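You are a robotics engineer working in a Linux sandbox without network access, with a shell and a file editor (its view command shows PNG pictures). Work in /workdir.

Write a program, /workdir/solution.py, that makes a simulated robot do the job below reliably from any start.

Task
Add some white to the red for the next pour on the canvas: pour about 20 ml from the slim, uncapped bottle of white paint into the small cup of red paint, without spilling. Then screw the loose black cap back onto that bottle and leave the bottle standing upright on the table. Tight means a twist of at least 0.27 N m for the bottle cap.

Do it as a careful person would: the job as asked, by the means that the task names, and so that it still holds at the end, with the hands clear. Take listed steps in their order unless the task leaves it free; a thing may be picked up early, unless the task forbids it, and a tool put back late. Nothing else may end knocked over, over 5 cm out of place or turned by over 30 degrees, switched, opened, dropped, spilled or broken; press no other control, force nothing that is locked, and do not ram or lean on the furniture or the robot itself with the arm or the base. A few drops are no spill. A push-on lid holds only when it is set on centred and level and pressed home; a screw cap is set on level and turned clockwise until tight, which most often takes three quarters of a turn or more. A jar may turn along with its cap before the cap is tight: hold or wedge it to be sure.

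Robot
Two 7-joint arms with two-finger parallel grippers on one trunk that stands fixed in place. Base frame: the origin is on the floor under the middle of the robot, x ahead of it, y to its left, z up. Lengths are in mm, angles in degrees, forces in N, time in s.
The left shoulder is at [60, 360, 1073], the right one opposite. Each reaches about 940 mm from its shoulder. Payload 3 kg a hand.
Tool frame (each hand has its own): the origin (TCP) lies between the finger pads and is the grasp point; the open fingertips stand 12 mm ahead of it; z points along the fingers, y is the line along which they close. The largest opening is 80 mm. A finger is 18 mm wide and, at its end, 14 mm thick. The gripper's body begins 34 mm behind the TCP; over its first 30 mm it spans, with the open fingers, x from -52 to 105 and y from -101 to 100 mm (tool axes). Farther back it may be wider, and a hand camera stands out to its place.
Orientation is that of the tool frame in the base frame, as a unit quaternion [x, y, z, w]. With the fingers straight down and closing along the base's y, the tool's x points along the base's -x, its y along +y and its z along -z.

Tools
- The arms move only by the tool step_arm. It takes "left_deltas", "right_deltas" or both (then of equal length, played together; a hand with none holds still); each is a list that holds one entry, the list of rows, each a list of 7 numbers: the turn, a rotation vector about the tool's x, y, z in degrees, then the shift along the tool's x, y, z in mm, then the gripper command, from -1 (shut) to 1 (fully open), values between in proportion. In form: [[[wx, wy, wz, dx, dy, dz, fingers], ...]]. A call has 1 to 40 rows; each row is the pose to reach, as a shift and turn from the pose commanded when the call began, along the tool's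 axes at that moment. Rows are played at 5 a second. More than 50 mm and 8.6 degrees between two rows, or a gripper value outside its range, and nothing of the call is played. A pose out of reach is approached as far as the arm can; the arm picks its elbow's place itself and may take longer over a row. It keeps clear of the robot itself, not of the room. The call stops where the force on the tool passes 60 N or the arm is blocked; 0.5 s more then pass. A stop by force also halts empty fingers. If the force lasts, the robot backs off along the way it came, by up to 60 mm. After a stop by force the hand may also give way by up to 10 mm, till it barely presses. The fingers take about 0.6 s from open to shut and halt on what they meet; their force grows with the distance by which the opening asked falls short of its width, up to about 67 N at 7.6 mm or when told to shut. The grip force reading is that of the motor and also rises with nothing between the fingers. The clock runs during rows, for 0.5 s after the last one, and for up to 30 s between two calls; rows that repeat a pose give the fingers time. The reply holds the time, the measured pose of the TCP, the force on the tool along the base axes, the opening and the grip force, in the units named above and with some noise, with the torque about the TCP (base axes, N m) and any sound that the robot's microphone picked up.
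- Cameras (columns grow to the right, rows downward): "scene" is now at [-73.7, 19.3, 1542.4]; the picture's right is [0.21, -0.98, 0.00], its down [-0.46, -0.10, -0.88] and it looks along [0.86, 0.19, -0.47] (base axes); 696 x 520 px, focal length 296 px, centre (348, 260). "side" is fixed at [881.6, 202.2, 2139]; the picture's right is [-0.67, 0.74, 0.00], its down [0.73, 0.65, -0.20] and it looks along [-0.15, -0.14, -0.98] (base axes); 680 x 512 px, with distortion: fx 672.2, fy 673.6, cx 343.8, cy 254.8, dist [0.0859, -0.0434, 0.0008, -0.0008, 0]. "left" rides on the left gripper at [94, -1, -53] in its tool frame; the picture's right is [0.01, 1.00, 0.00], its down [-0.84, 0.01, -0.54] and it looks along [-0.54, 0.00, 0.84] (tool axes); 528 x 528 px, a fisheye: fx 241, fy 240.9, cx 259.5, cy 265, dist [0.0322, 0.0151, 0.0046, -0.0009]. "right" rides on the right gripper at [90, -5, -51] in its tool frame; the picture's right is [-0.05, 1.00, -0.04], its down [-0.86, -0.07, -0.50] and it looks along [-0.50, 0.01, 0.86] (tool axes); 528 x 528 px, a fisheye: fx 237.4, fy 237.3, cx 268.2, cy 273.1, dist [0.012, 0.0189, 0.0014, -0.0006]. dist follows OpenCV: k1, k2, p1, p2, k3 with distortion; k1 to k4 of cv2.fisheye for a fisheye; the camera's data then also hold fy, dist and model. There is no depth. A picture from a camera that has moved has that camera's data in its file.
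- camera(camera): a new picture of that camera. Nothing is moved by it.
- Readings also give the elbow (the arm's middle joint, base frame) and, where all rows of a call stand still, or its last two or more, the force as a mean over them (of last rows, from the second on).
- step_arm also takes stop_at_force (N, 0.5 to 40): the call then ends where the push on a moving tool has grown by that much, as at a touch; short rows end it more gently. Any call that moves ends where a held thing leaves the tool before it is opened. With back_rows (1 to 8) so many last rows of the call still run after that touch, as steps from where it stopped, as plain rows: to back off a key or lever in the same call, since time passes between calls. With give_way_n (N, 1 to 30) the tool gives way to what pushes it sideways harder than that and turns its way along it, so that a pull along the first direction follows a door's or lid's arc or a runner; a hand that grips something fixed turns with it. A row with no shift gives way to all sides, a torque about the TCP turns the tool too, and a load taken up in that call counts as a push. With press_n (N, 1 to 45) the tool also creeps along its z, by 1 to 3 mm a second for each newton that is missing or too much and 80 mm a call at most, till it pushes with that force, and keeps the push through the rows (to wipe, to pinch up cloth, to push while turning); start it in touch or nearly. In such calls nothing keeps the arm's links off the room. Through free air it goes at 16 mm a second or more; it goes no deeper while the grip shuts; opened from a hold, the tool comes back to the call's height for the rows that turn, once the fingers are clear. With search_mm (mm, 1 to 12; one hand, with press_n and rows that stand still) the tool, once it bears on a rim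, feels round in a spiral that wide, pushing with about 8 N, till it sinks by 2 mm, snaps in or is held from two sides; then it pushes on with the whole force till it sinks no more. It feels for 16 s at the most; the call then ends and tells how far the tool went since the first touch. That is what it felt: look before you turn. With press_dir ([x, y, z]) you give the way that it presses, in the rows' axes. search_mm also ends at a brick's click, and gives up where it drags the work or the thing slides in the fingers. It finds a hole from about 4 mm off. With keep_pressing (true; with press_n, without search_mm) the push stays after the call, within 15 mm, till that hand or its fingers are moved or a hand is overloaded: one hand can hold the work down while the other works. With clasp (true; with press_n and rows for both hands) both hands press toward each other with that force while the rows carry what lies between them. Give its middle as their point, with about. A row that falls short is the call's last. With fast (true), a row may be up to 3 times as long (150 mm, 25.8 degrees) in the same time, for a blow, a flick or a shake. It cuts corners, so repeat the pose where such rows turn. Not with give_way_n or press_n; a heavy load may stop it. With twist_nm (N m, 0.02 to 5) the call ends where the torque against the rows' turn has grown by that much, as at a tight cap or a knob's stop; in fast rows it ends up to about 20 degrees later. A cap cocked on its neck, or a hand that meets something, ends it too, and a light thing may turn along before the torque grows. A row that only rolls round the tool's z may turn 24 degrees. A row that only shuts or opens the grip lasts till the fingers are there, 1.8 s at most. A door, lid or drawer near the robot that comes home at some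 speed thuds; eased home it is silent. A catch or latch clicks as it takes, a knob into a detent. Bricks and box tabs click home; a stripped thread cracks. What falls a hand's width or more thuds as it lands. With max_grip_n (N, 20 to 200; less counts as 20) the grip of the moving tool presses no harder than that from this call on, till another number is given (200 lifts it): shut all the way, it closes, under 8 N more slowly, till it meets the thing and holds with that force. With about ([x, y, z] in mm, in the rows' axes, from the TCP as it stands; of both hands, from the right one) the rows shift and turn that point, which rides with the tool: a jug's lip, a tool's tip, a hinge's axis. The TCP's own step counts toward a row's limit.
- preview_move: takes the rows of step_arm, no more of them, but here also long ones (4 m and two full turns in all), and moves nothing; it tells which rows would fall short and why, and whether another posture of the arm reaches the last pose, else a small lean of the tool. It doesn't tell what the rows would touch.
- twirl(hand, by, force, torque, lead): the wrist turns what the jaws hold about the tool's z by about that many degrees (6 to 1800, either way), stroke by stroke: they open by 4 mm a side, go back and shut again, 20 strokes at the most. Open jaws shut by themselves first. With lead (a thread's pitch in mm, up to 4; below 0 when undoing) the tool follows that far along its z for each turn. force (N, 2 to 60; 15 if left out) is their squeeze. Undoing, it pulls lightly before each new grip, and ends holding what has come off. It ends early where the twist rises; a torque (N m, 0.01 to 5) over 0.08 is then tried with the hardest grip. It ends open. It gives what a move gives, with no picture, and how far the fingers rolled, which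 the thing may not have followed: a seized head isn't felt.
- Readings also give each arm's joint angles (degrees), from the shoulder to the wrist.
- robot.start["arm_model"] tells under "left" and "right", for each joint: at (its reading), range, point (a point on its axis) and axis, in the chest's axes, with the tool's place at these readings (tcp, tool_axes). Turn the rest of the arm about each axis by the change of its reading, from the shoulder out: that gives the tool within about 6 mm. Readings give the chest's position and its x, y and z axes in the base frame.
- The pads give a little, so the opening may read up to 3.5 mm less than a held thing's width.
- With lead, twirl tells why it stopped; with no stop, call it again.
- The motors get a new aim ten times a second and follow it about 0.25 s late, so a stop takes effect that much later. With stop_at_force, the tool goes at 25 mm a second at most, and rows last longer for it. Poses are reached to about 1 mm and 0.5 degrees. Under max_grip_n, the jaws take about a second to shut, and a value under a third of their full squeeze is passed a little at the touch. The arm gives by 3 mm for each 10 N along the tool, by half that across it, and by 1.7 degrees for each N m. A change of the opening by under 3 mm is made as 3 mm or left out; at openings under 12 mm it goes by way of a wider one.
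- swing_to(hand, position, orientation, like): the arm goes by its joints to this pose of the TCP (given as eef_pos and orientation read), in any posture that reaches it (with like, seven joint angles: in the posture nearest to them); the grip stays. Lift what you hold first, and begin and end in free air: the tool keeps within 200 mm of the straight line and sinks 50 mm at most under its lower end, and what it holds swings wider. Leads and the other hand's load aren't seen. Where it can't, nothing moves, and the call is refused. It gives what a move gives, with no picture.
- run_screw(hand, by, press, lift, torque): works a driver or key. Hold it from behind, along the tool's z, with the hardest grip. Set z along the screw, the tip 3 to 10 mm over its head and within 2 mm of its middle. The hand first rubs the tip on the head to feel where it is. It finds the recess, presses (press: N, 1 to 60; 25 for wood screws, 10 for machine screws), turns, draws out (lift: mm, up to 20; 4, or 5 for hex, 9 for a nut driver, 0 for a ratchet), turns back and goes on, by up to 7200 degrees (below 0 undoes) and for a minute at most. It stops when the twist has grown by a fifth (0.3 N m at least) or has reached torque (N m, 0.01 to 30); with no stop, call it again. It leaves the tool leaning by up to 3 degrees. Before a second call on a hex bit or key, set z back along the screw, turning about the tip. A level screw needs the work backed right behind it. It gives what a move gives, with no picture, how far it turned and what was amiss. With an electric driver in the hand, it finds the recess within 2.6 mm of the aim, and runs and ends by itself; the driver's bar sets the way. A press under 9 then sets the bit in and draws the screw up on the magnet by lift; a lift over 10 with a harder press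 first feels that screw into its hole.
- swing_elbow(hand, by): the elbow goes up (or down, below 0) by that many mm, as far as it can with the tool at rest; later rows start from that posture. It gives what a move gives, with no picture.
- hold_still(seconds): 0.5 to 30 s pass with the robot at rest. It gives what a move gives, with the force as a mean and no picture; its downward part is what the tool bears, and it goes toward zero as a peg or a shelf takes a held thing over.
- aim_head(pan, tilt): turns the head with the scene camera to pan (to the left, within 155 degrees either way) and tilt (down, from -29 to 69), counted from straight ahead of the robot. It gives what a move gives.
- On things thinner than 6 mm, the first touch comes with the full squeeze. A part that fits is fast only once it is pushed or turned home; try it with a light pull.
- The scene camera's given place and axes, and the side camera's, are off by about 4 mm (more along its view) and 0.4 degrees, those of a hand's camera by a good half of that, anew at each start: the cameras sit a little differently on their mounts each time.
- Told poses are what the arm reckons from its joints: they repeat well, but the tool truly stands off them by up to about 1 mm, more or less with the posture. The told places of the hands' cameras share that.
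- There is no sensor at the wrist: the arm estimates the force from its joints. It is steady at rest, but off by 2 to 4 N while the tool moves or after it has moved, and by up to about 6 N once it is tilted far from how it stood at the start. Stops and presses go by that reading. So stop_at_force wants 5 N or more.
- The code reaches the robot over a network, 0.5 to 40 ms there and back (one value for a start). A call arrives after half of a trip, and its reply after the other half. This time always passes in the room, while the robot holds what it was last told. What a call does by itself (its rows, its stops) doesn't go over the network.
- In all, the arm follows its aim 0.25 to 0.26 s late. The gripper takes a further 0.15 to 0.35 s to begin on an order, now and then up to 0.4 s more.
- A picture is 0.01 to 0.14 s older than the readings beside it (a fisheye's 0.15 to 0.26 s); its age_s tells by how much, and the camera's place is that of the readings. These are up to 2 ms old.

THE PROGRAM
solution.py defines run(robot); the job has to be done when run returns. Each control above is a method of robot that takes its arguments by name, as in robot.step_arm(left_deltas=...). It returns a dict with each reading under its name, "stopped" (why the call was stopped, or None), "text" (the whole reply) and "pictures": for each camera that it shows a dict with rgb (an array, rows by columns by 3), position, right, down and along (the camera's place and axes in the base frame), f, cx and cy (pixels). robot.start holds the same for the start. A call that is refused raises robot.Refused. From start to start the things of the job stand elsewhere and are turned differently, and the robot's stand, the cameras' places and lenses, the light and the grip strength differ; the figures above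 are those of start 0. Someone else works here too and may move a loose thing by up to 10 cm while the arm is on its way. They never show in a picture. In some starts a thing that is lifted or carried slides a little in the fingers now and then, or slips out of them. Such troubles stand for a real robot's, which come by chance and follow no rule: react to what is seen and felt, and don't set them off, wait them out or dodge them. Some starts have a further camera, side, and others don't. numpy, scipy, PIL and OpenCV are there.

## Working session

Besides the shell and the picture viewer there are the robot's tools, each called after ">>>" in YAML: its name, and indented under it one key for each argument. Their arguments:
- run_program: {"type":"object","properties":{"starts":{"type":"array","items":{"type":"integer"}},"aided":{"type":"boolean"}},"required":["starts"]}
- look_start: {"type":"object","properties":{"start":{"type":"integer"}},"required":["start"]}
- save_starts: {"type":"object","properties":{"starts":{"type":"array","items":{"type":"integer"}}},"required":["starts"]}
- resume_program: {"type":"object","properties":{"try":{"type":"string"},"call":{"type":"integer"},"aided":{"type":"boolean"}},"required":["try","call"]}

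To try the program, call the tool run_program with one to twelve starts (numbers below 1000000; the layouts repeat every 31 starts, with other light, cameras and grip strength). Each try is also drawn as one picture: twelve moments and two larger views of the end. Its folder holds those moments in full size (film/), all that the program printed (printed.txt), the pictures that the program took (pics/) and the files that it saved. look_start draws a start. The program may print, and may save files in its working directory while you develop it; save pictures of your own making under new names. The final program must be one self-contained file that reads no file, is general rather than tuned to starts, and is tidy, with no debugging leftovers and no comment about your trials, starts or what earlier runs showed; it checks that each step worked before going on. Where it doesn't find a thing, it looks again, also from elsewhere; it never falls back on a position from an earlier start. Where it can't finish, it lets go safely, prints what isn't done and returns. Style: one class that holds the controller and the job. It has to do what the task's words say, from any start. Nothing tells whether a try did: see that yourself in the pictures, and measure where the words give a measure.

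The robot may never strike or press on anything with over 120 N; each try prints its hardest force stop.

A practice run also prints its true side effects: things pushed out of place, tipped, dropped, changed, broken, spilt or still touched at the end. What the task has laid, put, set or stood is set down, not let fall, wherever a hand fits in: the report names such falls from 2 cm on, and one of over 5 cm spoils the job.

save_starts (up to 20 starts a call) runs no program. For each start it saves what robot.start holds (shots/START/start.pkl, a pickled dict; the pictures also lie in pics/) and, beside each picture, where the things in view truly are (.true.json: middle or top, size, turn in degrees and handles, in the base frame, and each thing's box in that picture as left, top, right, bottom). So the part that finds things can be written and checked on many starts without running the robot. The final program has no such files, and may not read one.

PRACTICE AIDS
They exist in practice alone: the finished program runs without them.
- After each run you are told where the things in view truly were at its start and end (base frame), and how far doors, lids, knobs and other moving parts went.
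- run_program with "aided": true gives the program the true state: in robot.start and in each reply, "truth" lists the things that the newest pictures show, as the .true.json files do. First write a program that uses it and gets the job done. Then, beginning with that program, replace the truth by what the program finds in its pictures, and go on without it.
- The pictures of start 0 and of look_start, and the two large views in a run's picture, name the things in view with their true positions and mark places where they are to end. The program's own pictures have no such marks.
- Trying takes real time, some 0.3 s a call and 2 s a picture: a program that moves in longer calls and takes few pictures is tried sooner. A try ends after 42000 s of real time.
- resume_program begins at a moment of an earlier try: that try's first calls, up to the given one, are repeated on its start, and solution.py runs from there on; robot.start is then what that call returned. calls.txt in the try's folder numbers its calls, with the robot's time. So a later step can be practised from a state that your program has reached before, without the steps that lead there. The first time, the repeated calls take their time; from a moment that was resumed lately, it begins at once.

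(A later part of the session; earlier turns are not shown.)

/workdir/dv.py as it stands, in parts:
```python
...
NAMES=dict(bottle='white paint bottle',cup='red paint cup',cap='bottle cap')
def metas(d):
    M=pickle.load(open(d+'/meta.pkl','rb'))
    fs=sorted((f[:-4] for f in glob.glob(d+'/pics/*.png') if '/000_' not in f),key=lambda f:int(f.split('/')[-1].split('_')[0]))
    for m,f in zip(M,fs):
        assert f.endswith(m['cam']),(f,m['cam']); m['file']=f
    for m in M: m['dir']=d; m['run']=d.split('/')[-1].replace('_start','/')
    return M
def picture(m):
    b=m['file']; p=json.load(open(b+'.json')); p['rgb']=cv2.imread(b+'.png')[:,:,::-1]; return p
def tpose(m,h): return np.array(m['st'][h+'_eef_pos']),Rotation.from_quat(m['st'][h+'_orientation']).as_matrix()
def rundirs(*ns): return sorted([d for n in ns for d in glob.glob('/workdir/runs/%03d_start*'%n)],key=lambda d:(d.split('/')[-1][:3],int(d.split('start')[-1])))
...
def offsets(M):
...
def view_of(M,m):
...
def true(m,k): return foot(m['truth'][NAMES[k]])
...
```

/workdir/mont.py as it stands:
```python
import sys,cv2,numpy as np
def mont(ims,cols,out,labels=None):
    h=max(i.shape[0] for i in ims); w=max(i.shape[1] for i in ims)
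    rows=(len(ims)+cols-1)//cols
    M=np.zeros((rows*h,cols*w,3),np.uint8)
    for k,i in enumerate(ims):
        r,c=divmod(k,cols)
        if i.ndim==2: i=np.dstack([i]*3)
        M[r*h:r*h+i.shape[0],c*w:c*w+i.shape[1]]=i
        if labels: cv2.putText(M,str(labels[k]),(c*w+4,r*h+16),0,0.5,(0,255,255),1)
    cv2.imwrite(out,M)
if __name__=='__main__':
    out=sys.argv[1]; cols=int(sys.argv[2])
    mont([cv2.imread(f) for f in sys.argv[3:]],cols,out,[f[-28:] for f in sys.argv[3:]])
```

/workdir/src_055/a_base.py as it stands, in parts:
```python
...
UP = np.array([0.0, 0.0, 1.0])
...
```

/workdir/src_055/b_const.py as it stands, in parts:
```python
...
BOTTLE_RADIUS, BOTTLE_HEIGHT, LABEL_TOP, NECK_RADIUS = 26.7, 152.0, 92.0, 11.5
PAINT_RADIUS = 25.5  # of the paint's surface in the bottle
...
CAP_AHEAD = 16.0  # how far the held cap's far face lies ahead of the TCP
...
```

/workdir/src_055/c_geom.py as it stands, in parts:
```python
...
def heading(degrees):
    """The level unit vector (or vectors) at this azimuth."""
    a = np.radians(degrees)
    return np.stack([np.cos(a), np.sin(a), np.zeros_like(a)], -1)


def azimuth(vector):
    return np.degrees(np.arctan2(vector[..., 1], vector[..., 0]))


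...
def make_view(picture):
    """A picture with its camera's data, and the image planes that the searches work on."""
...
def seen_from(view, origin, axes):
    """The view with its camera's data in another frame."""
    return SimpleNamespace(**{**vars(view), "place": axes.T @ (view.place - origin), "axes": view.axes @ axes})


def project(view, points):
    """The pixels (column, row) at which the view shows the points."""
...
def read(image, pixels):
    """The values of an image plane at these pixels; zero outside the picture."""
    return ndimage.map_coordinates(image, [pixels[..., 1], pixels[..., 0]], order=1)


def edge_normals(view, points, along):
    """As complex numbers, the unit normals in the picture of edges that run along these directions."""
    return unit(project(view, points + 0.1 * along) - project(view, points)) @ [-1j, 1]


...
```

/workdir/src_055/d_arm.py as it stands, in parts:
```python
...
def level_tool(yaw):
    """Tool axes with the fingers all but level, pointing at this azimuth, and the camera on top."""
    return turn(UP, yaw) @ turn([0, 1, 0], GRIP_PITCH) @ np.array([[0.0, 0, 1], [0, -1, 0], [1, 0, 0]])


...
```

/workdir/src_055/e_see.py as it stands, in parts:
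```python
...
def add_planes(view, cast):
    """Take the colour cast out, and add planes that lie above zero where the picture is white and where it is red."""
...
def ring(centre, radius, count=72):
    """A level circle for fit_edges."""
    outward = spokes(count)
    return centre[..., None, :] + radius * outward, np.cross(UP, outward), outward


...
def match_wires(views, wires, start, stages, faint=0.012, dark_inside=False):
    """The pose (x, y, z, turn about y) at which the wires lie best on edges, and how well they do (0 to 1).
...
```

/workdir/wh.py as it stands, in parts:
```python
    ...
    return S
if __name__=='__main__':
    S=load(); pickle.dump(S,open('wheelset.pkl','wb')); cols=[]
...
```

```bash
cd /workdir && cat dv.py; for s in 1073; do python - <<EOF
from dv import *
d='/workdir/runs/056_start$s/pics/'
for f in sorted(glob.glob(d+'*_left.png')):
    p=picture({'file':f[:-4]})
    print(f.split('/')[-1][:3],np.round(p['position']).astype(int).tolist(),round(p['along'][2],2),end=' | ')
EOF
done; echo; cat runs/056_start1073/pics/028_left.json
```

```text
import pickle,glob,os,json
exec(compile(''.join(open(f).read() for f in sorted(glob.glob('/workdir/src/*.py'))),'/workdir/solution.py','exec'))
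from mont import mont
np.set_printoptions(precision=2,suppress=True,linewidth=200)
def in_tool(v,st,h):
    R=Rotation.from_quat(st[h+'_orientation']).as_matrix(); t=np.array(st[h+'_eef_pos'])
    w=SimpleNamespace(**vars(v)); w.place=R.T@(v.place-t); w.axes=v.axes@R; return w
def crop(v,P,half,size=360,pts=(),gamma=1):
    u=project(v,np.array(P,float)); k=size/(2*half)
    M=np.array([[k,0,size/2-k*u[0]],[0,k,size/2-k*u[1]]])
    im=cv2.warpAffine(np.clip(v.rgb[:,:,::-1],0,255).astype(np.uint8),M,(size,size),flags=cv2.INTER_CUBIC)
    if gamma!=1: im=(255*(im/255.)**gamma).astype(np.uint8)
    for i,Q in enumerate(pts):
        for q in project(v,Q).reshape(-1,2):
            q=(q-u)*k+size/2
            if 0<=q[0]<size-1 and 0<=q[1]<size-1: im[int(round(q[1])),int(round(q[0]))]=[(0,255,0),(255,255,0),(0,255,255),(255,0,255)][i%4]
    return im
def layouts():
    L={}
    for i in sorted(int(d) for d in os.listdir('shots')):
        T=L.setdefault(i%31,{})
        for f in glob.glob(f'shots/{i}/pics/*.true.json'):
            for t in json.load(open(f))['things']: T.setdefault(t['name'],t)
    return L
def foot(t): return np.array([*t['centre'][:2],t['foot_top_z'][0]+0.0])
NAMES=dict(bottle='white paint bottle',cup='red paint cup',cap='bottle cap')
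def metas(d):
    M=pickle.load(open(d+'/meta.pkl','rb'))
    fs=sorted((f[:-4] for f in glob.glob(d+'/pics/*.png') if '/000_' not in f),key=lambda f:int(f.split('/')[-1].split('_')[0]))
    for m,f in zip(M,fs):
        assert f.endswith(m['cam']),(f,m['cam']); m['file']=f
    for m in M: m['dir']=d; m['run']=d.split('/')[-1].replace('_start','/')
    return M
def picture(m):
    b=m['file']; p=json.load(open(b+'.json')); p['rgb']=cv2.imread(b+'.png')[:,:,::-1]; return p
def tpose(m,h): return np.array(m['st'][h+'_eef_pos']),Rotation.from_quat(m['st'][h+'_orientation']).as_matrix()
def rundirs(*ns): return sorted([d for n in ns for d in glob.glob('/workdir/runs/%03d_start*'%n)],key=lambda d:(d.split('/')[-1][:3],int(d.split('start')[-1])))
_off={}
def offsets(M):
    d=M[0]['dir']
    if d not in _off:
        o={}
        for h in HANDS:
            for m in M:
                if m['cam']==h and m['st'][h+'_finger_gap']>79:
                    r=camera_offset(in_tool(make_view(picture(m)),m['st'],h),m['st'][h+'_finger_gap'])
                    if r is not None: o[h]=r; break
        _off[d]=o
    return _off[d]
def view_of(M,m):
    v=make_view(picture(m))
    c=m['cam']
    if c in HANDS:
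        v.place=v.place+tpose(m,c)[1]@offsets(M)[c]; v.valid=clear_sight(in_tool(v,m['st'],c),m['st'][c+'_finger_gap'])
    if (m['dir'],c) not in _cast:
        first=[x for x in M if x['cam']==c][0]
        if first is m: _cast[m['dir'],c]=colour_cast(v)
        else: view_of(M,first)
    add_planes(v,_cast[m['dir'],c])
    return v
_cast={}
def get(M,cam,tag,k=0):
    r=[m for m in M if m['cam']==cam and m['tag']==tag]
    return r[k] if r else None
def true(m,k): return foot(m['truth'][NAMES[k]])
def topview(v,z,xs=np.arange(1100,540,-2.),ys=np.arange(560,-420,-2.)):
    px=project(v,grid(xs,ys,[z])[:,:,0]).astype(np.float32)
    return cv2.remap(np.clip(v.rgb[:,:,::-1],0,255).astype(np.uint8),px[...,0],px[...,1],cv2.INTER_LINEAR)
000 [447, 62, 1242] -0.84 | 003 [509, 283, 1151] -0.84 | 029 [595, -166, 1086] -0.6 | 033 [595, -165, 956] -0.6 | 036 [631, -168, 956] -0.6 | 039 [684, -172, 955] -0.6 | 045 [681, -172, 972] -0.6 | 046 [681, -172, 972] -0.6 | 050 [682, -172, 964] -0.6 | 051 [682, -172, 964] -0.6 | 054 [682, -172, 956] -0.6 | 055 [682, -172, 956] -0.6 | 058 [682, -171, 956] -0.6 | 062 [681, -171, 1036] -0.6 | 067 [783, 99, 1030] -0.73 | 070 [782, 101, 974] -0.73 | 074 [800, 91, 942] -0.56 | 077 [803, 89, 940] -0.52 | 081 [804, 88, 940] -0.51 | 084 [804, 88, 940] -0.5 | 087 [805, 88, 939] -0.49 | 091 [806, 87, 939] -0.49 | 100 [698, 150, 1044] -0.56 | 111 [674, -172, 956] -0.6 | 116 [683, -172, 956] -0.6 | 120 [678, -175, 972] -0.6 | 121 [678, -175, 972] -0.6 | 125 [678, -174, 964] -0.6 | 126 [678, -174, 964] -0.6 | 129 [678, -174, 956] -0.6 | 130 [678, -174, 956] -0.6 | 133 [678, -174, 956] -0.6 | 137 [678, -174, 1036] -0.6 | 143 [670, 1, 957] -0.6 | 190 [669, 1, 957] -0.6 | 353 [577, -6, 1086] -0.6 | 356 [577, -4, 957] -0.6 | 359 [611, -1, 957] -0.6 | 362 [666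, 4, 958] -0.6 | 367 [662, 4, 956] -0.6 | 369 [662, 4, 956] -0.6 | 374 [662, 4, 956] -0.6 | 380 [662, 4, 956] -0.6 | 400 [662, 3, 956] -0.6 | 406 [662, 3, 956] -0.6 | 410 [572, -4, 955] -0.6 | cat: runs/056_start1073/pics/028_left.json: No such file or directory
```

```bash
cd /workdir && sed -n '/^def neck_colours/,$p' src/e_see.py; ls dev; cat dev/trace.py
```

```text
def neck_colours(view, mouth, axis):
    """The colours along the lowest line of the tipped bottle's neck, as log ratios to the paint in its shoulder."""
    low = unit(axis[2] * axis - UP)
    band = np.linspace(-3, 3, 13)[:, None] * np.cross(axis, low)

    def colours(depths, radius):
        pixels = project(view, mouth - depths[:, None, None] * axis + radius * low + band)
        return np.log(np.stack([read(view.rgb[..., c], pixels).mean(1) for c in range(3)], -1) + 20)

    return colours(np.arange(2, 13.1, 0.5), NECK_RADIUS - 2.2) - np.median(colours(np.arange(28, 44), NECK_RADIUS), 0)


def filled_share(colours, empty):
    """The share of the neck that has changed from its empty look and now looks like paint."""
    change = colours - empty
    changed = np.abs(change).max(1) + 2 * np.ptp(change, axis=1) > 0.18
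    return (changed & (colours.min(1) - 2 * np.ptp(colours, axis=1) > -0.6)).mean()
collect.py
flip.py
mover.py
nopour.py
probe.py
short.py
trace.py
weigh.py
wheel.py
wheel_collect.py
wheel_run.py
x1.py
x2.py
x3.py
x4.py
x5.py
x6.py


import pickle, traceback, time, functools
_J = []; ATTEMPTS = 5
def _short(x):
    if isinstance(x, SimpleNamespace): return '<view>' if hasattr(x, 'rgb') else '{' + ' '.join(f'{k}={_short(v)}' for k, v in vars(x).items() if k != 'posture') + '}'
    if isinstance(x, np.ndarray): return '[' + ' '.join('%.1f' % v for v in x) + ']' if x.ndim == 1 and x.size < 8 else ('%.2f' % x if x.ndim == 0 else '<a>')
    if isinstance(x, (float, np.floating)): return '%.2f' % x
    if isinstance(x, (tuple, list)): return '(' + ' '.join(map(_short, x)) + ')' if len(x) < 5 else '<l>'
    return '<f>' if callable(x) else str(x)
def _log(*a):
    s = _J[0]; print(s.ncall, s.state['time_s'], *[_short(x) for x in a], file=s.logf, flush=True)
def _traced(f, enter, args=True):
    @functools.wraps(f)
    def g(*a, **k):
        s = _J[0]; b = [x for x in a if x is not s] if args else []
        if enter: _log('>', f.__name__, *b)
        s.stack.append(f.__name__)
        try: r = f(*a, **k)
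        except Exception as e:
            if enter: _log('!', f.__name__, repr(e)[:200])
            raise
        finally: s.stack.pop()
        if r is not None or not enter: _log('  =', f.__name__, r)
        return r
    return g
for _n in 'find_standing find_wheel find_disc match_wires find_rim filled_share paint_level front_edge camera_offset'.split():
    globals()[_n] = _traced(globals()[_n], False)
for _n in 'plan_grasp plan_pour plan_stand plan_cap_rest plan_cap_tip see_cap check_cup sight_bottle check_grip'.split():
    setattr(PaintJob, _n, _traced(getattr(PaintJob, _n), False))
for _n in ('survey find_cap take_bottle grip_bottle stand_bottle move_bottle release_bottle let_go pour go_to_cup let_flow tip close_bottle take_cap '
           'feel_table touch_down turn_cap_over make_room steady_bottle clear_hand put_cap_down draw_cap_near tip_cap_over seat_cap tighten_cap leave_bottle gauge_paint find_onset regrip').split():
    setattr(PaintJob, _n, _traced(getattr(PaintJob, _n), True))
NAMES = dict(bottle='white paint bottle', cup='red paint cup', cap='bottle cap')
class Dev(PaintJob):
    def __init__(s, robot):
        s.T = {}; s.ncall = 0; s.meta = []; s.logf = open('log.txt', 'w'); s.stack = []; s.t0 = time.time(); _J[:] = [s]
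        super().__init__(robot)
    def call(s, control, **kw):
        r = super().call(control, **kw); s.ncall += 1
        ex = [l[:130] for l in r['text'].split('\n') if l and (not l.startswith(('left', 'right', 'chest', 'head', 'time')) or 'hand' in l)]
        if ex and control != 'camera':
            h = kw.get('hand') or ('left' if 'left_deltas' in kw else 'right'); _log('    ', control, str(ex), s.pose(h)[0], np.array(s.state[h + '_force']), s.gap(h))
        if control == 'camera':
            seen = [t['name'] for t in r.get('truth') or []]; s.T.update({t['name']: t for t in r.get('truth') or []}); cam = kw['camera']
            s.meta.append(dict(n=s.ncall, cam=cam, tag=s.stack[-1] if s.stack else '', stack=list(s.stack), truth=dict(s.T), seen=seen,
                               job={k: v for k, v in vars(s).items() if k in ('table', 'bottle', 'cup', 'cap', 'mouth', 'lean', 'grip_yaw', 'cap_on', 'holder', 'wrist_side', 'lifted', 'first_levels', 'poured')},
                               st={k: v for k, v in s.state.items() if k not in ('pictures', 'truth', 'text', 'arm_model')}))
            pickle.dump(s.meta, open('meta.pkl', 'wb'))
            _log('pic', len(s.meta), 'r%d' % (time.time() - s.t0), cam, *([s.pose(cam)[0], s.gap(cam)] if cam in HANDS else []),
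                 *['%s%s t%s' % (k, s.T[n]['centre'], s.T[n]['tilt']) for k, n in NAMES.items() if n in seen])
        return r
    def map_table(s, views):
        super().map_table(views); _log('map', s.table, len(s.clutter), len(s.covered_spots), len(s.free_spots))
        pickle.dump((s.table, s.clutter, s.covered_spots, s.free_spots, s.bottle, s.cup, s.camera_offsets, s.colour_casts), open('map.pkl', 'wb'))
    def gauge_paint(s, mouth):
        p = s.poured; super().gauge_paint(mouth); _log('GAUGE', p, s.poured, s.first_levels)
    def see_neck(s):
        s.stack.append('see_neck')
        try: w = super().see_neck()
        finally: s.stack.pop()
        _log('NECK', np.degrees(np.arccos(s.hand_frame('left')[1][2, 2]))); return w
def run(robot):
    j = Dev(robot); t0 = time.time()
    try: j.do(); _log('real', time.time() - t0)
    except Exception: traceback.print_exc(limit=-3); _log(traceback.format_exc())
```

```bash
cd /workdir && cat > g73.py <<'EOF'
from dv import *
import sys
d='/workdir/runs/056_start1073/pics/'
def V(*ks):
    ps=[picture({'file':d+'%03d_left'%k}) for k in ks]
    v=make_view({**ps[-1],'rgb':np.mean([p['rgb'] for p in ps],0)}); add_planes(v,np.ones(3)); return v
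ims=[]
for k in (45,50,54,120,125,129):
    im=cv2.imread(d+'%03d_left.png'%k)[320:460,190:340]
    im=cv2.resize(im,None,fx=1.6,fy=1.6,interpolation=cv2.INTER_CUBIC); cv2.putText(im,str(k),(3,14),0,.5,(0,255,255),1); ims.append(im)
a=np.hstack(ims)
ims=[]
for k in (74,77,81,84,87,91):
    im=cv2.imread(d+'%03d_left.png'%k)[60:300,150:390]
    cv2.putText(im,str(k),(3,14),0,.5,(0,255,255),1); ims.append(im)
b=np.hstack(ims)
ims=[]
for k in (33,356,410):
    im=cv2.imread(d+'%03d_left.png'%k)[240:370,180:340]
    im=cv2.resize(im,None,fx=3,fy=3,interpolation=cv2.INTER_CUBIC); cv2.putText(im,str(k),(3,14),0,.5,(0,255,255),1); ims.append(im)
cv2.imwrite('g73.png',np.vstack([a,b,np.hstack(ims)]))
EOF
python g73.py
```

```text
(no output)
```

View /workdir/g73.png

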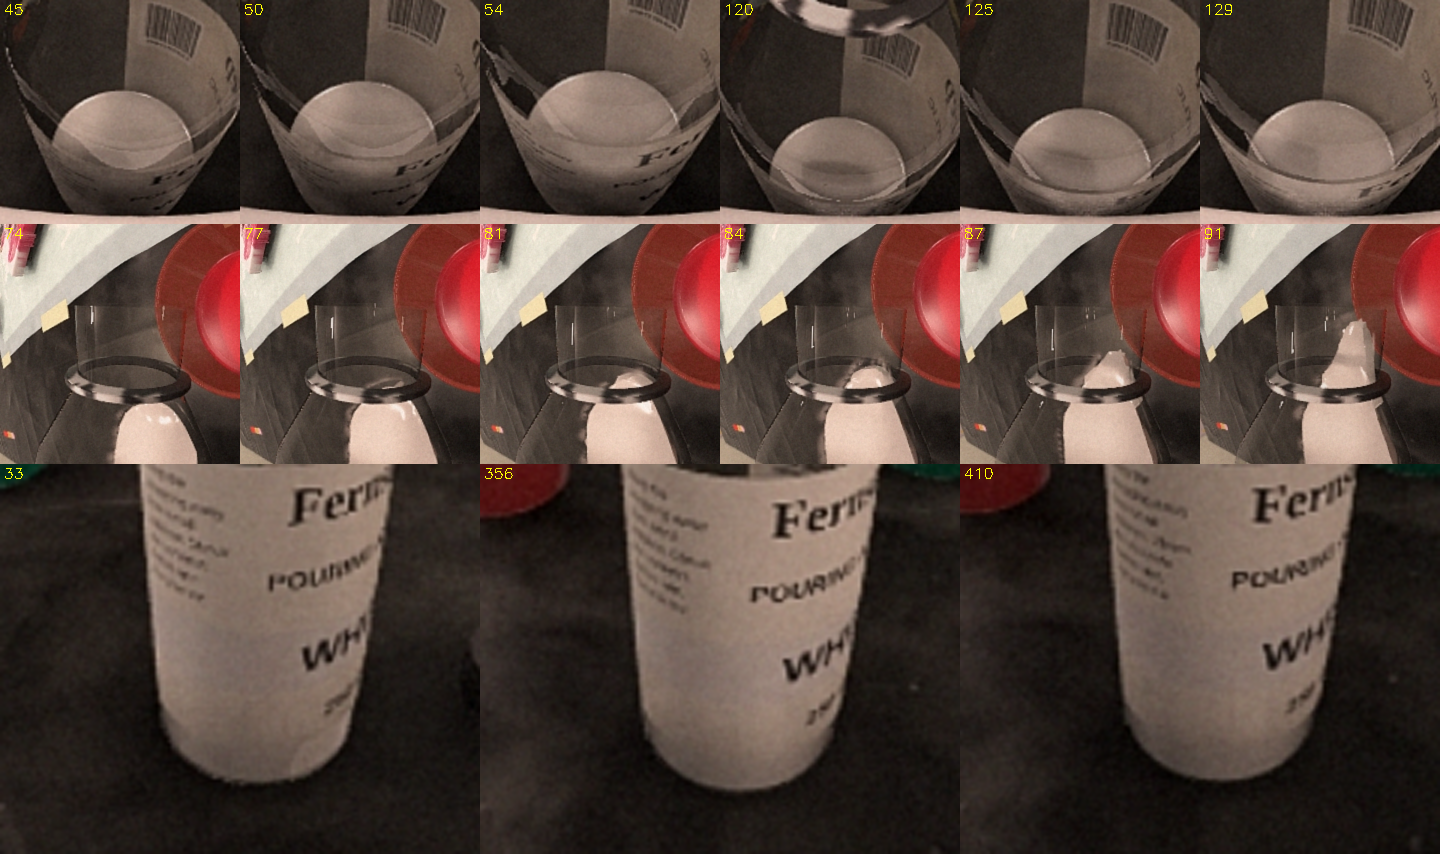

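```bash
cd /workdir && cat src/*.py dev/trace.py > solution.py && cat dev/weigh.py | head -60; cat lg
```

```text
class Weigh(Dev):
    def pic(s, cam, tag, wait=1.5):
        if wait: s.call('hold_still', seconds=wait)
        s.stack.append(tag); s.call('camera', camera=cam); s.stack.pop()
    def ft(s, n):
        t = s.T[NAMES[n]]; return np.array([*t['centre'][:2], t['foot_top_z'][0]], float)
    def transfer(s, name, dest, tag, stay=False):
        h = 'right'; height, pitch, opening = dict(bottle=(80, 4, 40), cup=(36, 24, 56))[name]
        b = s.ft(name)
        tool = lambda p, bend: turn(UP, s.bearing(h, p) - bend) @ turn([0, 1, 0], pitch - 4) @ level_tool(0)
        R = tool(b, 15); g = b + height * UP; pre = g - 70 * R[:, 2]
        if s.aim[h][1][2, 2] < -0.7:
            q, _ = arm_reach(s.arms[h], s.level_posture(h, g, 1)[None], (pre + 200 * UP)[None], R[None], 30); s.swing(h, pre + 200 * UP, R, q[0])
        elif np.linalg.norm(s.aim[h][0] - pre) > 30: s.move(h, pre + 160 * UP, R)
        s.move(h, pre, R); s.play(h, s.line(h, g, None, 15, 3)); s.fingers(h, opening); s.play(h, s.line(h, g + 75 * UP, None, 12, 3))
        R2 = tool(dest, 15)
        s.play(h, s.line(h, dest + (height + 65) * UP, R2, 20, 3)); s.play(h, s.line(h, dest + (height + 10) * UP, R2, 15, 3)); s.touch_down(h, 20); s.release(h)
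        for _ in range(4):
            s.pic(h, '', 0)
            if abs((s.ft(name) - s.pose(h)[0]) @ R2[:, 1]) < 4.5: break
            _log('STUCK', name); s.fingers(h, opening); s.release(h)
        s.fingers(h, 80)
        s.play(h, s.line(h, s.aim[h][0] - 70 * R2[:, 2], None, 15, 3)); s.pic(h, tag)
        if not stay: s.shift(h, 170 * UP)
    def go(s):
        h = 'right'
        s.survey(); lay27 = apart(s.bottle, [780, -66, 0]) < 12 and apart(s.cup, [770, 34, 0]) < 12
        s.pour()
        if not lay27: s.close_bottle(); s.leave_bottle(); return
        s.lift_bottle()
        s.stand_bottle(np.array([760, -150, s.table]), 0, 22); s.check_grip(); s.leave_bottle()
        s.hover(h, (680, -100, 1080)); s.look(h)
        sc = s.T['scale']; ax = heading(sc['yaw'] + 90); ax = ax * np.sign(ax[0])
        spot = np.array([*sc['centre'][:2], sc['foot_top_z'][1]]) - 45 * ax
        s.transfer('bottle', spot, 'Wbottle', True); s.transfer('bottle', np.array([780, -345, s.table]), ''); s.transfer('cup', spot, 'Wcup')
        s.park(h); s.pic(h, '', 0)
def run(robot):
    j = Weigh(robot)
    try: j.go()
    except Exception: traceback.print_exc(limit=-2); _log(traceback.format_exc())
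#!/bin/bash
# lg run start [grep pattern]
cat /workdir/runs/$(printf %03d $1)_start$2/log.txt | grep -v "check_grip None\|sight_bottle None" | sed "s/the force on the tool changed by as much as was asked; the commanded pose[^]]*\]/FORCE/; s/\.00\?\b//g" | grep -E "${3:-.}" | cut -c1-${W:-160}
```

>>> run_program:
  starts: [1073,1070]
  aided: true

```text
start 1073: the program ran to its end; ended at 244 s after 179 calls; force stops 0; side effects: none; picture: runs/057_start1073/film.png
truly, at the start (base frame, mm): white paint bottle middle [727.0, -183.0, 880.0], turned -38.0 degrees; red paint cup middle [828.0, 115.0, 829.0], turned 10.0 degrees; bottle cap middle [731.0, -261.0, 811.0], turned -131.0 degrees
truly, at the end (base frame, mm): white paint bottle middle [712.0, 1.0, 880.0], turned -38.0 degrees; red paint cup middle [828.0, 115.0, 829.0], turned 10.0 degrees
truly, parts that move: scale tare button slides from 0 (shut) to 2 (open) mm: -0 at the start, -0 to -0 on the way, -0 at the end; spray bottle trigger turns from 0 (shut) to 20 (open) degrees: -0 at the start, -0 to -0 on the way, -0 at the end
Done: about 24 ml poured, the cap is tight and the bottle stands.

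start 1070: the program ran to its end; ended at 421 s after 292 calls; force stops 0; side effects: none; picture: runs/057_start1070/film.png
truly, at the start (base frame, mm): white paint bottle middle [755.0, -153.0, 868.0], turned -56.0 degrees; red paint cup middle [837.0, 156.0, 818.0], turned -58.0 degrees; bottle cap middle [768.0, -226.0, 799.0], turned -77.0 degrees
truly, at the end (base frame, mm): white paint bottle middle [740.0, 0.0, 868.0], turned -35.0 degrees; red paint cup middle [837.0, 156.0, 818.0], turned -58.0 degrees
truly, parts that move: scale tare button slides from 0 (shut) to 2 (open) mm: -0 at the start, -0 to -0 on the way, -0 at the end; spray bottle trigger turns from 0 (shut) to 20 (open) degrees: -0 at the start, -0 to -0 on the way, -0 at the end
Setback in screwing the cap on: the cap doesn't sink onto the neck
Done: about 18 ml poured, the cap is tight and the bottle stands.
```

```bash
cd /workdir && cp solution_055.py solution.py; grep -E "GAUGE|paint_level|NECK|filled|find_onset|> tip|match_wires|gauge_paint" runs/057_start1073/log.txt | head -60 | cut -c1-170
```

```text
33 40.5   = match_wires ([-3.5 0.2 93.8 -1.0] 0.65)
37 43.6 > gauge_paint [725.1 -182.4 956.0]
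41 46.1   = match_wires ([726.4 -183.0 955.4 0.0] 0.22)
41 46.1   = paint_level 35.60
45 48.4   = match_wires ([727.1 -182.7 956.0 0.0] 0.23)
45 48.4   = paint_level 33.40
49 50.6   = match_wires ([727.0 -182.7 955.6 0.0] 0.24)
49 50.6   = paint_level 33.90
49 50.6 GAUGE 0.00 0.00 {16: np.float64(35.59999999999994), 8: np.float64(33.39999999999995), 0: np.float64(33.89999999999995)}
52 53.1   = match_wires ([1.0 0.2 91.8 -0.5] 0.61)
55 57.0   = match_wires ([0.2 0.2 92.3 0.0] 0.63)
56 60.5 > tip {yaw=20.19 way=-29.81 tilt=0.00 lift=0 cost=0.00 merit=25.00} 60.00 6
59 64.2   = match_wires ([2.8 0.5 91.4 1.0] 0.68)
62 66.9   = match_wires ([2.8 0.7 91.6 1.0] 0.67)
62 66.9 > find_onset {yaw=20.19 way=-29.81 tilt=60.00 lift=0 cost=0.00 merit=25.00}
62 66.9 > tip {yaw=20.19 way=-29.81 tilt=60.00 lift=0 cost=0.00 merit=25.00} 86.24 4
65 70.0   = match_wires ([2.8 0.5 91.6 1.0] 0.63)
65 70.0 > tip {yaw=20.19 way=-29.81 tilt=86.24 lift=0 cost=0.00 merit=25.00} 90.24 2
68 72.4 NECK 89.97
68 72.4 > tip {yaw=20.19 way=-29.81 tilt=90.24 lift=0 cost=0.00 merit=25.00} 91.74 2
71 74.3 NECK 91.72
71 74.3   = filled_share 0.00
71 74.3 > tip {yaw=20.19 way=-29.81 tilt=91.74 lift=0 cost=0.00 merit=25.00} 92.44 2
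74 76.1 NECK 92.41
74 76.1   = filled_share 0.57
74 76.1   = find_onset 92.96
74 76.1 > tip {yaw=20.19 way=-29.81 tilt=92.44 lift=0 cost=0.00 merit=25.00} 98.15 2
76 83.3 > tip {yaw=20.19 way=-29.81 tilt=98.15 lift=0 cost=0.00 merit=25.00} 60.00 8
78 87.0 > tip {yaw=20.19 way=-29.81 tilt=60.00 lift=0 cost=0.00 merit=25.00} 0 6
81 90.7   = match_wires ([5.8 0.2 91.0 3.5] 0.56)
90 105.6   = match_wires ([5.2 0.7 87.9 3.0] 0.44)
90 105.6   = match_wires ([-0.8 0.1 90.5 2.5] 0.43)
90 105.6   = match_wires ([4.5 0.9 88.7 3.0] 0.46)
90 105.6   = match_wires ([6.5 0.9 86.8 9.0] 0.40)
90 105.6   = match_wires ([0.2 1.6 88.2 -4.5] 0.44)
94 109.3   = match_wires ([-9.0 -0.4 93.5 -1.5] 0.65)
96 110.9 > gauge_paint [717.2 -181.4 956.2]
100 113.5   = match_wires ([718.3 -182.8 954.9 0.0] 0.26)
100 113.5   = paint_level 25.11
104 115.7   = match_wires ([719.0 -181.8 955.6 0.0] 0.24)
104 115.7   = paint_level 21.81
108 118.0   = match_wires ([718.8 -181.9 955.8 0.0] 0.21)
108 118.0   = paint_level 21.81
108 118.0 GAUGE 20.00 23.68 {16: np.float64(35.59999999999994), 8: np.float64(33.39999999999995), 0: np.float64(33.89999999999995)}
111 120.4   = match_wires ([0.8 -0.2 92.3 -1.0] 0.61)
114 124.8   = match_wires ([0.8 -0.2 92.6 -0.5] 0.67)
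119 133.1   = match_wires ([0.8 0.1 92.6 -0.5] 0.59)
140 158.8   = match_wires ([1.2 0.1 92.6 0.0] 0.54)
140 158.8   = match_wires ([2.2 -0.4 91.9 -0.5] 0.48)
140 158.8   = match_wires ([1.2 0.1 92.4 0.0] 0.52)
140 158.8   = match_wires ([13.2 0.5 103.1 11.0] 0.45)
140 158.8   = match_wires ([3.5 0.3 91.0 -3.5] 0.42)
144 164.4   = match_wires ([1.2 0.6 97.6 0.0] 0.71)
144 164.4   = match_wires ([0.8 0.8 97.3 0.0] 0.93)
149 167.7   = match_wires ([1.2 -0.4 96.6 0.0] 0.63)
149 167.7   = match_wires ([0.8 -0.2 96.3 0.0] 0.93)
165 225.7   = match_wires ([1.2 0.1 79.6 0.0] 0.70)
165 225.7   = match_wires ([1.2 0.1 79.3 0.0] 0.67)
171 231.3   = match_wires ([2.8 -0.9 78.7 0.0] 0.67)
171 231.3   = match_wires ([2.2 -0.7 79.2 0.0] 0.70)
```

```bash
cd /workdir && grep -E " pic " runs/057_start1073/log.txt | sed -n '11,14p;26,36p' | cut -c1-150; cat > g73b.py <<'EOF'
from dv import *
import re
def V(d,*ks):
    ps=[picture({'file':d+'%03d_left'%k}) for k in ks]
    v=make_view({**ps[-1],'rgb':np.mean([p['rgb'] for p in ps],0)}); add_planes(v,np.ones(3)); return v
def level_at(view,mouth,guess,span):
    levels = guess + np.arange(-span, span, 0.1)
    outward = heading(azimuth(mouth - view.place) + np.linspace(-100, 100, 80))
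    points = mouth + (levels[:, None, None] - BOTTLE_HEIGHT) * UP + PAINT_RADIUS * outward
    pixels = project(view, points)
    inward = edge_normals(view, points, np.cross(UP, outward))
    image = np.log(cv2.GaussianBlur(view.grey, (0, 0), 1.0) + 20)
    down, across = np.gradient(image - 0.7 * cv2.GaussianBlur(image, (0, 0), 2.5))
    slope = (read(across, pixels) + 1j * read(down, pixels)) / inward
    scores = (np.abs(slope) / np.hypot(np.abs(slope), 0.008) * np.exp(-0.5 * (np.angle(slope) / 0.3) ** 2)).mean(1)
    near = np.abs(levels - levels[scores.argmax()]) < 1.5
    return levels[near][slope.real.mean(1)[near].argmax()],scores.max()
if __name__=='__main__':
  M=metas('/workdir/runs/057_start1073')
  for m in [m for m in M if m['tag']=='gauge_paint'][::2]:
    v=view_of(M,m); t=true(m,'bottle')+BOTTLE_HEIGHT*UP
    label = ring(-56.5 * UP, 26.4)[:2]
    p,s=match_wires([v],label,[*t,0],[((5,3,5,0),(0.5,0.5,0.5,1)),((0.45, 0.45, 0.45, 0), (0.1, 0.1, 0.1, 1))],faint=0.3)
    print(m['n'],t,'level at truth %.1f %.2f'%level_at(v,t,28,14),'| label',p[:3]-t,round(s,2),'%.1f %.2f'%level_at(v,p[:3],28,14), m['truth'][NAMES['bottle']]['size'])
  off=offsets(M)['left']; R=tpose(m,'left')[1]; valid=v.valid
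  d='/workdir/runs/056_start1073/pics/'
  for k,x in ((45,727),(50,727),(54,727),(120,718),(125,718),(129,718)):
    v=V(d,k,k+1); v.place=v.place+R@off; v.valid=valid
    p,s=match_wires([v],label,[x,-183,956,0],[((7,5,5,0),(0.5,0.5,0.5,1)),((0.45, 0.45, 0.45, 0), (0.1, 0.1, 0.1, 1))],faint=0.3)
    print(k,v.place,p[:3],round(s,2),'%.1f %.2f'%level_at(v,p[:3],28,14))
EOF
python g73b.py
```

```text
33 40.5 pic 11 r38 left [728.5 -182.9 862.2] 80.10 bottle[727.0, -183.0, 880.0] t0 cup[828.0, 115.0, 829.0] t0 cap[731.0, -261.0, 811.0] t0
40 46.1 pic 12 r42 left [725.0 -182.9 878.8] 80.10 bottle[727.0, -183.0, 880.0] t0 cup[828.0, 115.0, 829.0] t0 cap[731.0, -261.0, 811.0] t0
41 46.1 pic 13 r43 left [725.0 -182.9 878.8] 80.10 bottle[727.0, -183.0, 880.0] t0 cup[828.0, 115.0, 829.0] t0 cap[731.0, -261.0, 811.0] t0
44 48.4 pic 14 r46 left [725.2 -182.2 871.3] 80.10 bottle[727.0, -183.0, 880.0] t0 cup[828.0, 115.0, 829.0] t0 cap[731.0, -261.0, 811.0] t0
81 90.7 pic 26 r519 left [748.6 161.0 953.8] 50.80 bottle[750.0, 162.0, 969.0] t4 cup[828.0, 115.0, 829.0] t0 cap[731.0, -261.0, 811.0] t0
90 105.6 pic 27 r536 left [721.6 -183.0 865.1] 66.50 bottle[719.0, -182.0, 880.0] t0 cup[828.0, 115.0, 829.0] t0 cap[731.0, -261.0, 811.0] t0
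94 109.3 pic 28 r540 left [726.1 -181.8 862.7] 79.40 bottle[719.0, -182.0, 880.0] t0 cup[828.0, 115.0, 829.0] t0 cap[731.0, -261.0, 811.0] t0
99 113.5 pic 29 r544 left [717.0 -181.6 879.1] 79.40 bottle[719.0, -182.0, 880.0] t0 cup[828.0, 115.0, 829.0] t0 cap[731.0, -261.0, 811.0] t0
100 113.5 pic 30 r545 left [717.0 -181.6 879.1] 79.40 bottle[719.0, -182.0, 880.0] t0 cup[828.0, 115.0, 829.0] t0 cap[731.0, -261.0, 811.0] t0
103 115.7 pic 31 r547 left [717.0 -181.5 871.1] 79.40 bottle[719.0, -182.0, 880.0] t0 cup[828.0, 115.0, 829.0] t0 cap[731.0, -261.0, 811.0] t0
104 115.7 pic 32 r548 left [717.0 -181.5 871.1] 79.40 bottle[719.0, -182.0, 880.0] t0 cup[828.0, 115.0, 829.0] t0 cap[731.0, -261.0, 811.0] t0
107 118.0 pic 33 r550 left [717.3 -181.6 862.8] 79.40 bottle[719.0, -182.0, 880.0] t0 cup[828.0, 115.0, 829.0] t0 cap[731.0, -261.0, 811.0] t0
108 118.0 pic 34 r550 left [717.3 -181.6 862.8] 79.40 bottle[719.0, -182.0, 880.0] t0 cup[828.0, 115.0, 829.0] t0 cap[731.0, -261.0, 811.0] t0
111 120.4 pic 35 r554 left [717.3 -181.7 862.8] 50.00 bottle[719.0, -182.0, 880.0] t0 cup[828.0, 115.0, 829.0] t0 cap[731.0, -261.0, 811.0] t0
114 124.8 pic 36 r560 left [716.6 -181.7 943.6] 50.00 bottle[719.0, -182.0, 960.0] t0 cup[828.0, 115.0, 829.0] t0 cap[731.0, -261.0, 811.0] t0
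40 [ 727. -183.  955.] level at truth 35.0 0.83 | label [-0.6  0.   0.4] 0.22 35.6 0.83 [54.0, 54.0, 153.0]
44 [ 727. -183.  955.] level at truth 34.4 0.81 | label [0.1 0.2 0.8] 0.23 33.5 0.81 [54.0, 54.0, 153.0]
48 [ 727. -183.  955.] level at truth 34.4 0.74 | label [0.1 0.2 0.5] 0.23 33.8 0.76 [54.0, 54.0, 153.0]
99 [ 719. -182.  955.] level at truth 22.8 0.78 | label [-0.7 -0.8 -0.1] 0.26 25.0 0.62 [54.0, 54.0, 153.0]
103 [ 719. -182.  955.] level at truth 22.5 0.75 | label [0.  0.2 0.6] 0.24 21.8 0.76 [54.0, 54.0, 153.0]
107 [ 719. -182.  955.] level at truth 22.2 0.69 | label [-0.9 -0.6  0.4] 0.21 23.7 0.63 [54.0, 54.0, 153.0]
45 [ 678.28 -174.45  975.13] [ 726.4 -183.   956. ] 0.21 34.9 0.82
50 [ 678.48 -174.75  967.03] [ 727.2 -183.4  955.5] 0.23 33.9 0.80
54 [ 678.88 -174.75  958.83] [ 727.1 -182.9  955.6] 0.24 33.9 0.75
120 [ 674.88 -177.25  975.13] [ 717.  -185.3  955.4] 0.23 25.0 0.79
125 [ 674.48 -176.85  967.03] [ 716.5 -185.4  955.1] 0.22 25.4 0.77
129 [ 674.78 -176.75  959.43] [ 716.6 -185.1  955.7] 0.23 24.7 0.73
```

```bash
cd /workdir && W=175 ./lg 57 1070 | sed -n '/> take_cap/,$p' | grep -v "plan_cap_grasp" | sed 's/cup\[[^]]*\] t0 *//; s/ r[0-9]* / /' | awk '/ pic /{k=$0; sub(/^[^[]*/,"",k); if(k==p) next; p=k} {print}' | head -48
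```

```text
127 139.5 > take_cap
127 139.5 > find_cap
130 143 pic 41 right [710.7 -235.2 1041.3] 80 bottle[740, -1, 868] t0 cap[768, -226, 799] t0
132 143   = find_disc ([770 -226 806.6] 0.66 False)
136 147.9 pic 44 right [769.7 -224.9 911.7] 80 bottle[740, -1, 868] t0 cap[768, -226, 799] t0
137 147.9   = find_disc ([769 -225 806.6] 0.68 False)
137 147.9 > feel_table right [769 -225 791.2] <a>
139 150.9 > touch_down right 38.40
140 154.5      step_arm ["stopped in row 16 (right hand): FORCE [768.7 -225 803.7] [-1.8 1.4 1.1] 56
140 154.5   = touch_down True
140 154.5   = feel_table True
145 163   = take_cap True
145 163 > seat_cap
147 164.1 pic 46 left [739.6 -1 850.5] 50.90 bottle[740, -1, 868] t0 cap[739, -231, 993] t0
147 164.1   = match_wires ([-0.8 0.5 93.2 -0.5] 0.64)
151 170.2 pic 47 left [739.7 -1 850.5] 50.90 bottle[740, -1, 868] t0 cap[739, -1, 958] t0
151 170.2   = match_wires ([2.2 1 97.7 0] 0.57)
151 170.2   = match_wires ([5.2 -0.5 98.5 0] 0.58)
151 170.2   = see_cap [5.2 -0.5 98.5]
154 172.2 pic 48 left [739.7 -0.9 850.5] 50.90 bottle[740, -1, 868] t0 cap[735, -1, 957] t0
154 172.2   = match_wires ([2.2 -0.5 97.2 0] 0.62)
154 172.2   = match_wires ([2.8 -0.8 97.2 0] 0.63)
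154 172.2   = see_cap [2.8 -0.8 97.2]
155 173.3 > touch_down right 22
156 175.1      step_arm ["stopped in row 6 (right hand): FORCE [733.9 0.1 960.8] [-1 -0.4 0] 30.10
156 175.1   = touch_down True
158 193.7      step_arm ['the right tool went since the first touch: [4.7, -2.4, 0]'] [738.6 -2.4 960.7] [0 4.8 8.3] 29.40
158 193.7 ! seat_cap RuntimeError("the cap doesn't sink onto the neck")
158 193.7 ! close_bottle RuntimeError("the cap doesn't sink onto the neck")
158 193.7 > let_go
158 193.7 > put_cap_down right
159 195   = plan_cap_rest {merit=24.87 place=[769 -225 791.2] yaw=40.78 lean=0}
162 204.2 > feel_table right [769 -225 791.2] <a>
166 207.3 > touch_down right 38.40
167 210.5      step_arm ["stopped in row 13 (right hand): FORCE [769.1 -225.4 808] [-0.5 -0.4 -0.9] 29.40
167 210.5   = touch_down True
167 210.5   = feel_table True
172 216.1 > clear_hand right
174 221.7 > release_bottle
180 227.8 pic 49 left [739.7 -1.1 850.6] 66.60 bottle[740, -2, 868] t0 cap[768, -226, 799] t0
180 227.8   = match_wires ([-1 0.5 93 -0.5] 0.64)
181 229.3   = release_bottle left
181 229.3 > clear_hand left
184 237.2 > survey
187 239.9 pic 50 left [599.8 289.7 1099.3] 79.70 bottle[740, -2, 868] t0 
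191 246.8 pic 51 right [659.6 -39.9 1080.8] 80 bottle[740, -2, 868] t0 cap[768, -226, 799] t0
194 249.9 pic 52 right [599.2 -229.7 1080.9] 80 bottle[740, -2, 868] t0 cap[768, -226, 799] t0
198 253.9 pic 53 scene bottle[740, -2, 868] t0 
```

```bash
cd /workdir && nproc; for d in $(ls runs | cut -c1-3 | sort -u); do n=$(grep -l GAUGE runs/${d}_*/log.txt 2>/dev/null | wc -l); [ $n -gt 0 ] && echo -n "$d:$n "; done; echo; cat lv.py | head -40; sed -n '/^def ring/,/^def match_wires/p' src/*.py | head -70
```

```text
2
025:12 032:12 033:12 034:9 035:10 042:1 045:6 046:5 047:6 057:2 
from dv import *
V=pickle.load(open('v/%s.pkl'%os.environ.get('SET','levels'),'rb'))
for x in V:
    for n in('rgb','grey','valid'): setattr(x['v'],n,getattr(x['v'],n).astype(np.float32))
def pose_of(x):
    return match_wires(x['v'],bottle_wires(),[*x['job']['mouth'],x['job']['lean']],[((8,0.7,8,0),(2,0.7,0.7,1)),((2,0.5,1,10),(1,0.5,0.5,2)),((0.5,0.25,0.25,1),(0.25,0.25,0.25,0.5))])
def unwrap(v,R=25.4,x=2,y=0):
    az=np.arange(-180,180,1.25); z=np.arange(50,0,-0.3)
    P=np.array([x,y,-GRIP_HEIGHT])+R*heading(az)[None]+z[:,None,None]*UP
    px=project(v,P).astype(np.float32)
    im=cv2.remap(v.rgb[:,:,::-1],px[...,0],px[...,1],cv2.INTER_CUBIC)
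    return np.clip(im*235/np.percentile(im,97),0,255).astype(np.uint8)
def ring(centre, radius, count=72):
    """A level circle for fit_edges."""
    outward = spokes(count)
    return centre[..., None, :] + radius * outward, np.cross(UP, outward), outward


def cup_outline(view, foot):
    return silhouette(view, foot, (CUP_FOOT_RADIUS, CUP_RADIUS), (0, CUP_HEIGHT), (6, 4, 14))


def bottle_outline(view, foot):
    return silhouette(view, foot, (BOTTLE_RADIUS, BOTTLE_RADIUS), (2, 0.8 * LABEL_TOP), (12, 8, 0))


def likely_feet(sights, full_step, outline, feet, count, either_way=False):
    """The feet, well apart from each other, at which an outline stands out best in the images.

    With either_way it also counts where the thing stands before something that is brighter still.
    """
    feet = feet.reshape(-1, 3)
    total, weight = np.zeros(len(feet)), np.zeros(len(feet))
    for view, image in sights:
        points, _, outward = outline(view, feet)
        inner, outer = project(view, points - 5 * outward), project(view, points + 5 * outward)
        inside, outside, seen = read(image, inner), read(image, outer), read(view.valid, (inner + outer) / 2)
        step = np.maximum(inside - outside, np.minimum(outside - inside, inside) * either_way)
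        total += (seen * np.clip(step / full_step, 0, 1)).sum(1)
        weight += (0.3 + 0.7 * seen).sum(1)
    scores, found = total / weight, []
    for _ in range(count):
        found.append((feet[scores.argmax()], scores.max()))
        scores = np.where(apart(feet, found[-1][0]) < 30, 0, scores)
    return found


def alignment(sights, faint, outline, foot):
    """How well the edges in the images run along an outline (0 to 1)."""
    total = weight = 0
    for view, image in sights:
        points, along, _ = outline(view, foot)
        pixels = project(view, points)
        down, across = (read(part, pixels) for part in np.gradient(cv2.GaussianBlur(image, (0, 0), 0.7)))
        slope = (across + 1j * down) / edge_normals(view, points, along)
        seen = read(view.valid, pixels)
        total += (seen * np.abs(slope) / np.hypot(np.abs(slope), faint) * np.cos(2 * np.angle(slope))).sum()
        weight += (0.3 + 0.7 * seen).sum()
    return max(total / weight, 0)


def find_standing(sights, full_step, outline, feet, tries, either_way=False):
    """The foot of the thing with this outline, and how sure that is (0 to 1). Feet of one height fix its height."""
    stiffness = (0.3 if np.ptp(feet[..., 2]) else 30) * UP
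    fits = []
    for start, score in likely_feet(sights, full_step, outline, feet, tries, either_way):
        foot, share, _ = fit_edges(sights, outline, start, (4, 2), stiffness, either_way)
        fits.append((foot, score * share * alignment(sights, full_step / 15, outline, foot)))
    return max(fits, key=lambda fit: fit[1])


def find_cup(views, feet):
    return find_standing([(view, view.red) for view in views], 15, cup_outline, feet, 3)


def find_bottle(views, feet, tries):
    return find_standing([(view, view.white) for view in views], 30, bottle_outline, feet, tries, either_way=True)


def front_edge(views, table):
    """A point on the table's front edge and the level direction from there onto the table."""
    starts = grid(np.arange(520, 780, 2.0), [50], [table - TABLE_THICKNESS]).reshape(-1, 1, 1, 3)
```

```bash
cd /workdir && cat > capstat.py <<'EOF'
from dv import *
rows=[];keep=[]
for d in rundirs(25,32,33,34,35,42,45,46,47,52,57):
    try: M=metas(d)
    except Exception as e: continue
    S=[m for m in M if m['tag']=='seat_cap']
    if not S: continue
    for m in S[:2] if '057' not in d else S:
        try: v=view_of(M,m)
        except Exception: continue
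        p,R=tpose(m,'left'); F=R@level_tool(0).T; w=seen_from(v,p,F); mouth=m['job']['mouth']
        if NAMES['cap'] not in m['seen']: continue
        t=(true(m,'cap')-true(m,'bottle')-BOTTLE_HEIGHT*UP)@F
        kin=(tpose(m,'right')[0]-CAP_AHEAD*UP-p)@F-mouth
        w.rgb=w.rgb.astype(np.uint8); w.red=w.white=None; w.grey=w.grey.astype(np.float32); w.valid=w.valid.astype(np.float16)
        keep.append(dict(run=m['run'],v=w,mouth=mouth,t=t,kin=kin))
pickle.dump(keep,open('v/heldcaps.pkl','wb')); print(len(keep))
EOF
timeout 560 python capstat.py; sed -n '/^def wire_model/,/^def match_wires/p' src/e_see.py
```

```text
146
def wire_model(arcs, side):
    """Points and directions along level arcs and along an upright line and its mirror image.

    An arc is (radius, height, first angle, last angle, count); side is (x, y, lowest z, highest z, count).
    """
    points, along = [], []
    for radius, height, first, last, count in arcs:
        outward = heading(np.linspace(first, last, count))
        points.append(radius * outward + height * UP)
        along.append(np.sign(last - first) * np.cross(UP, outward))
    for sign in (1, -1):
        points.append(grid([side[0]], [sign * side[1]], np.linspace(*side[2:])).reshape(-1, 3))
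        along.append(0 * points[-1] + sign * UP)
    return np.concatenate(points), np.concatenate(along)


def bottle_wires():
    """The edges of the collar, the neck and the label in a level hand's axes, from the bottle's mouth."""
    return wire_model([(14.2, -18.2, 110, 250, 14), (10.9, -16.5, 125, 235, 8), (11.3, -18.3, -60, 60, 10),
                       (11.5, -16.0, -65, 65, 10), (11.5, -0.8, 120, 240, 8), (26.4, -56.5, 0, 348, 30)],
                      (-2.6, 11.5, -13, -1.5, 10))


def cap_wires(eye, held):
    """The cap's edges, clockwise round what is dark, from the middle of its rim.

    eye is the camera's height over the rim. Of a held cap, only what stands out under the fingers counts.
    """
    arcs = [(14.4, 0, *((245, 115) if eye > 0 else (-95, 95)), 14)]
    if not held:
        arcs.append((14.0, CAP_HEIGHT, *((115, 245) if eye < CAP_HEIGHT else (95, -95)), 14))
    elif eye < -1.5:
        arcs.append((12.3, 0, -180, 165, 16))
    return wire_model(arcs, (-4.6, 14.3, 1, 3 if held else 13, 8))


def match_wires(views, wires, start, stages, faint=0.012, dark_inside=False):
```

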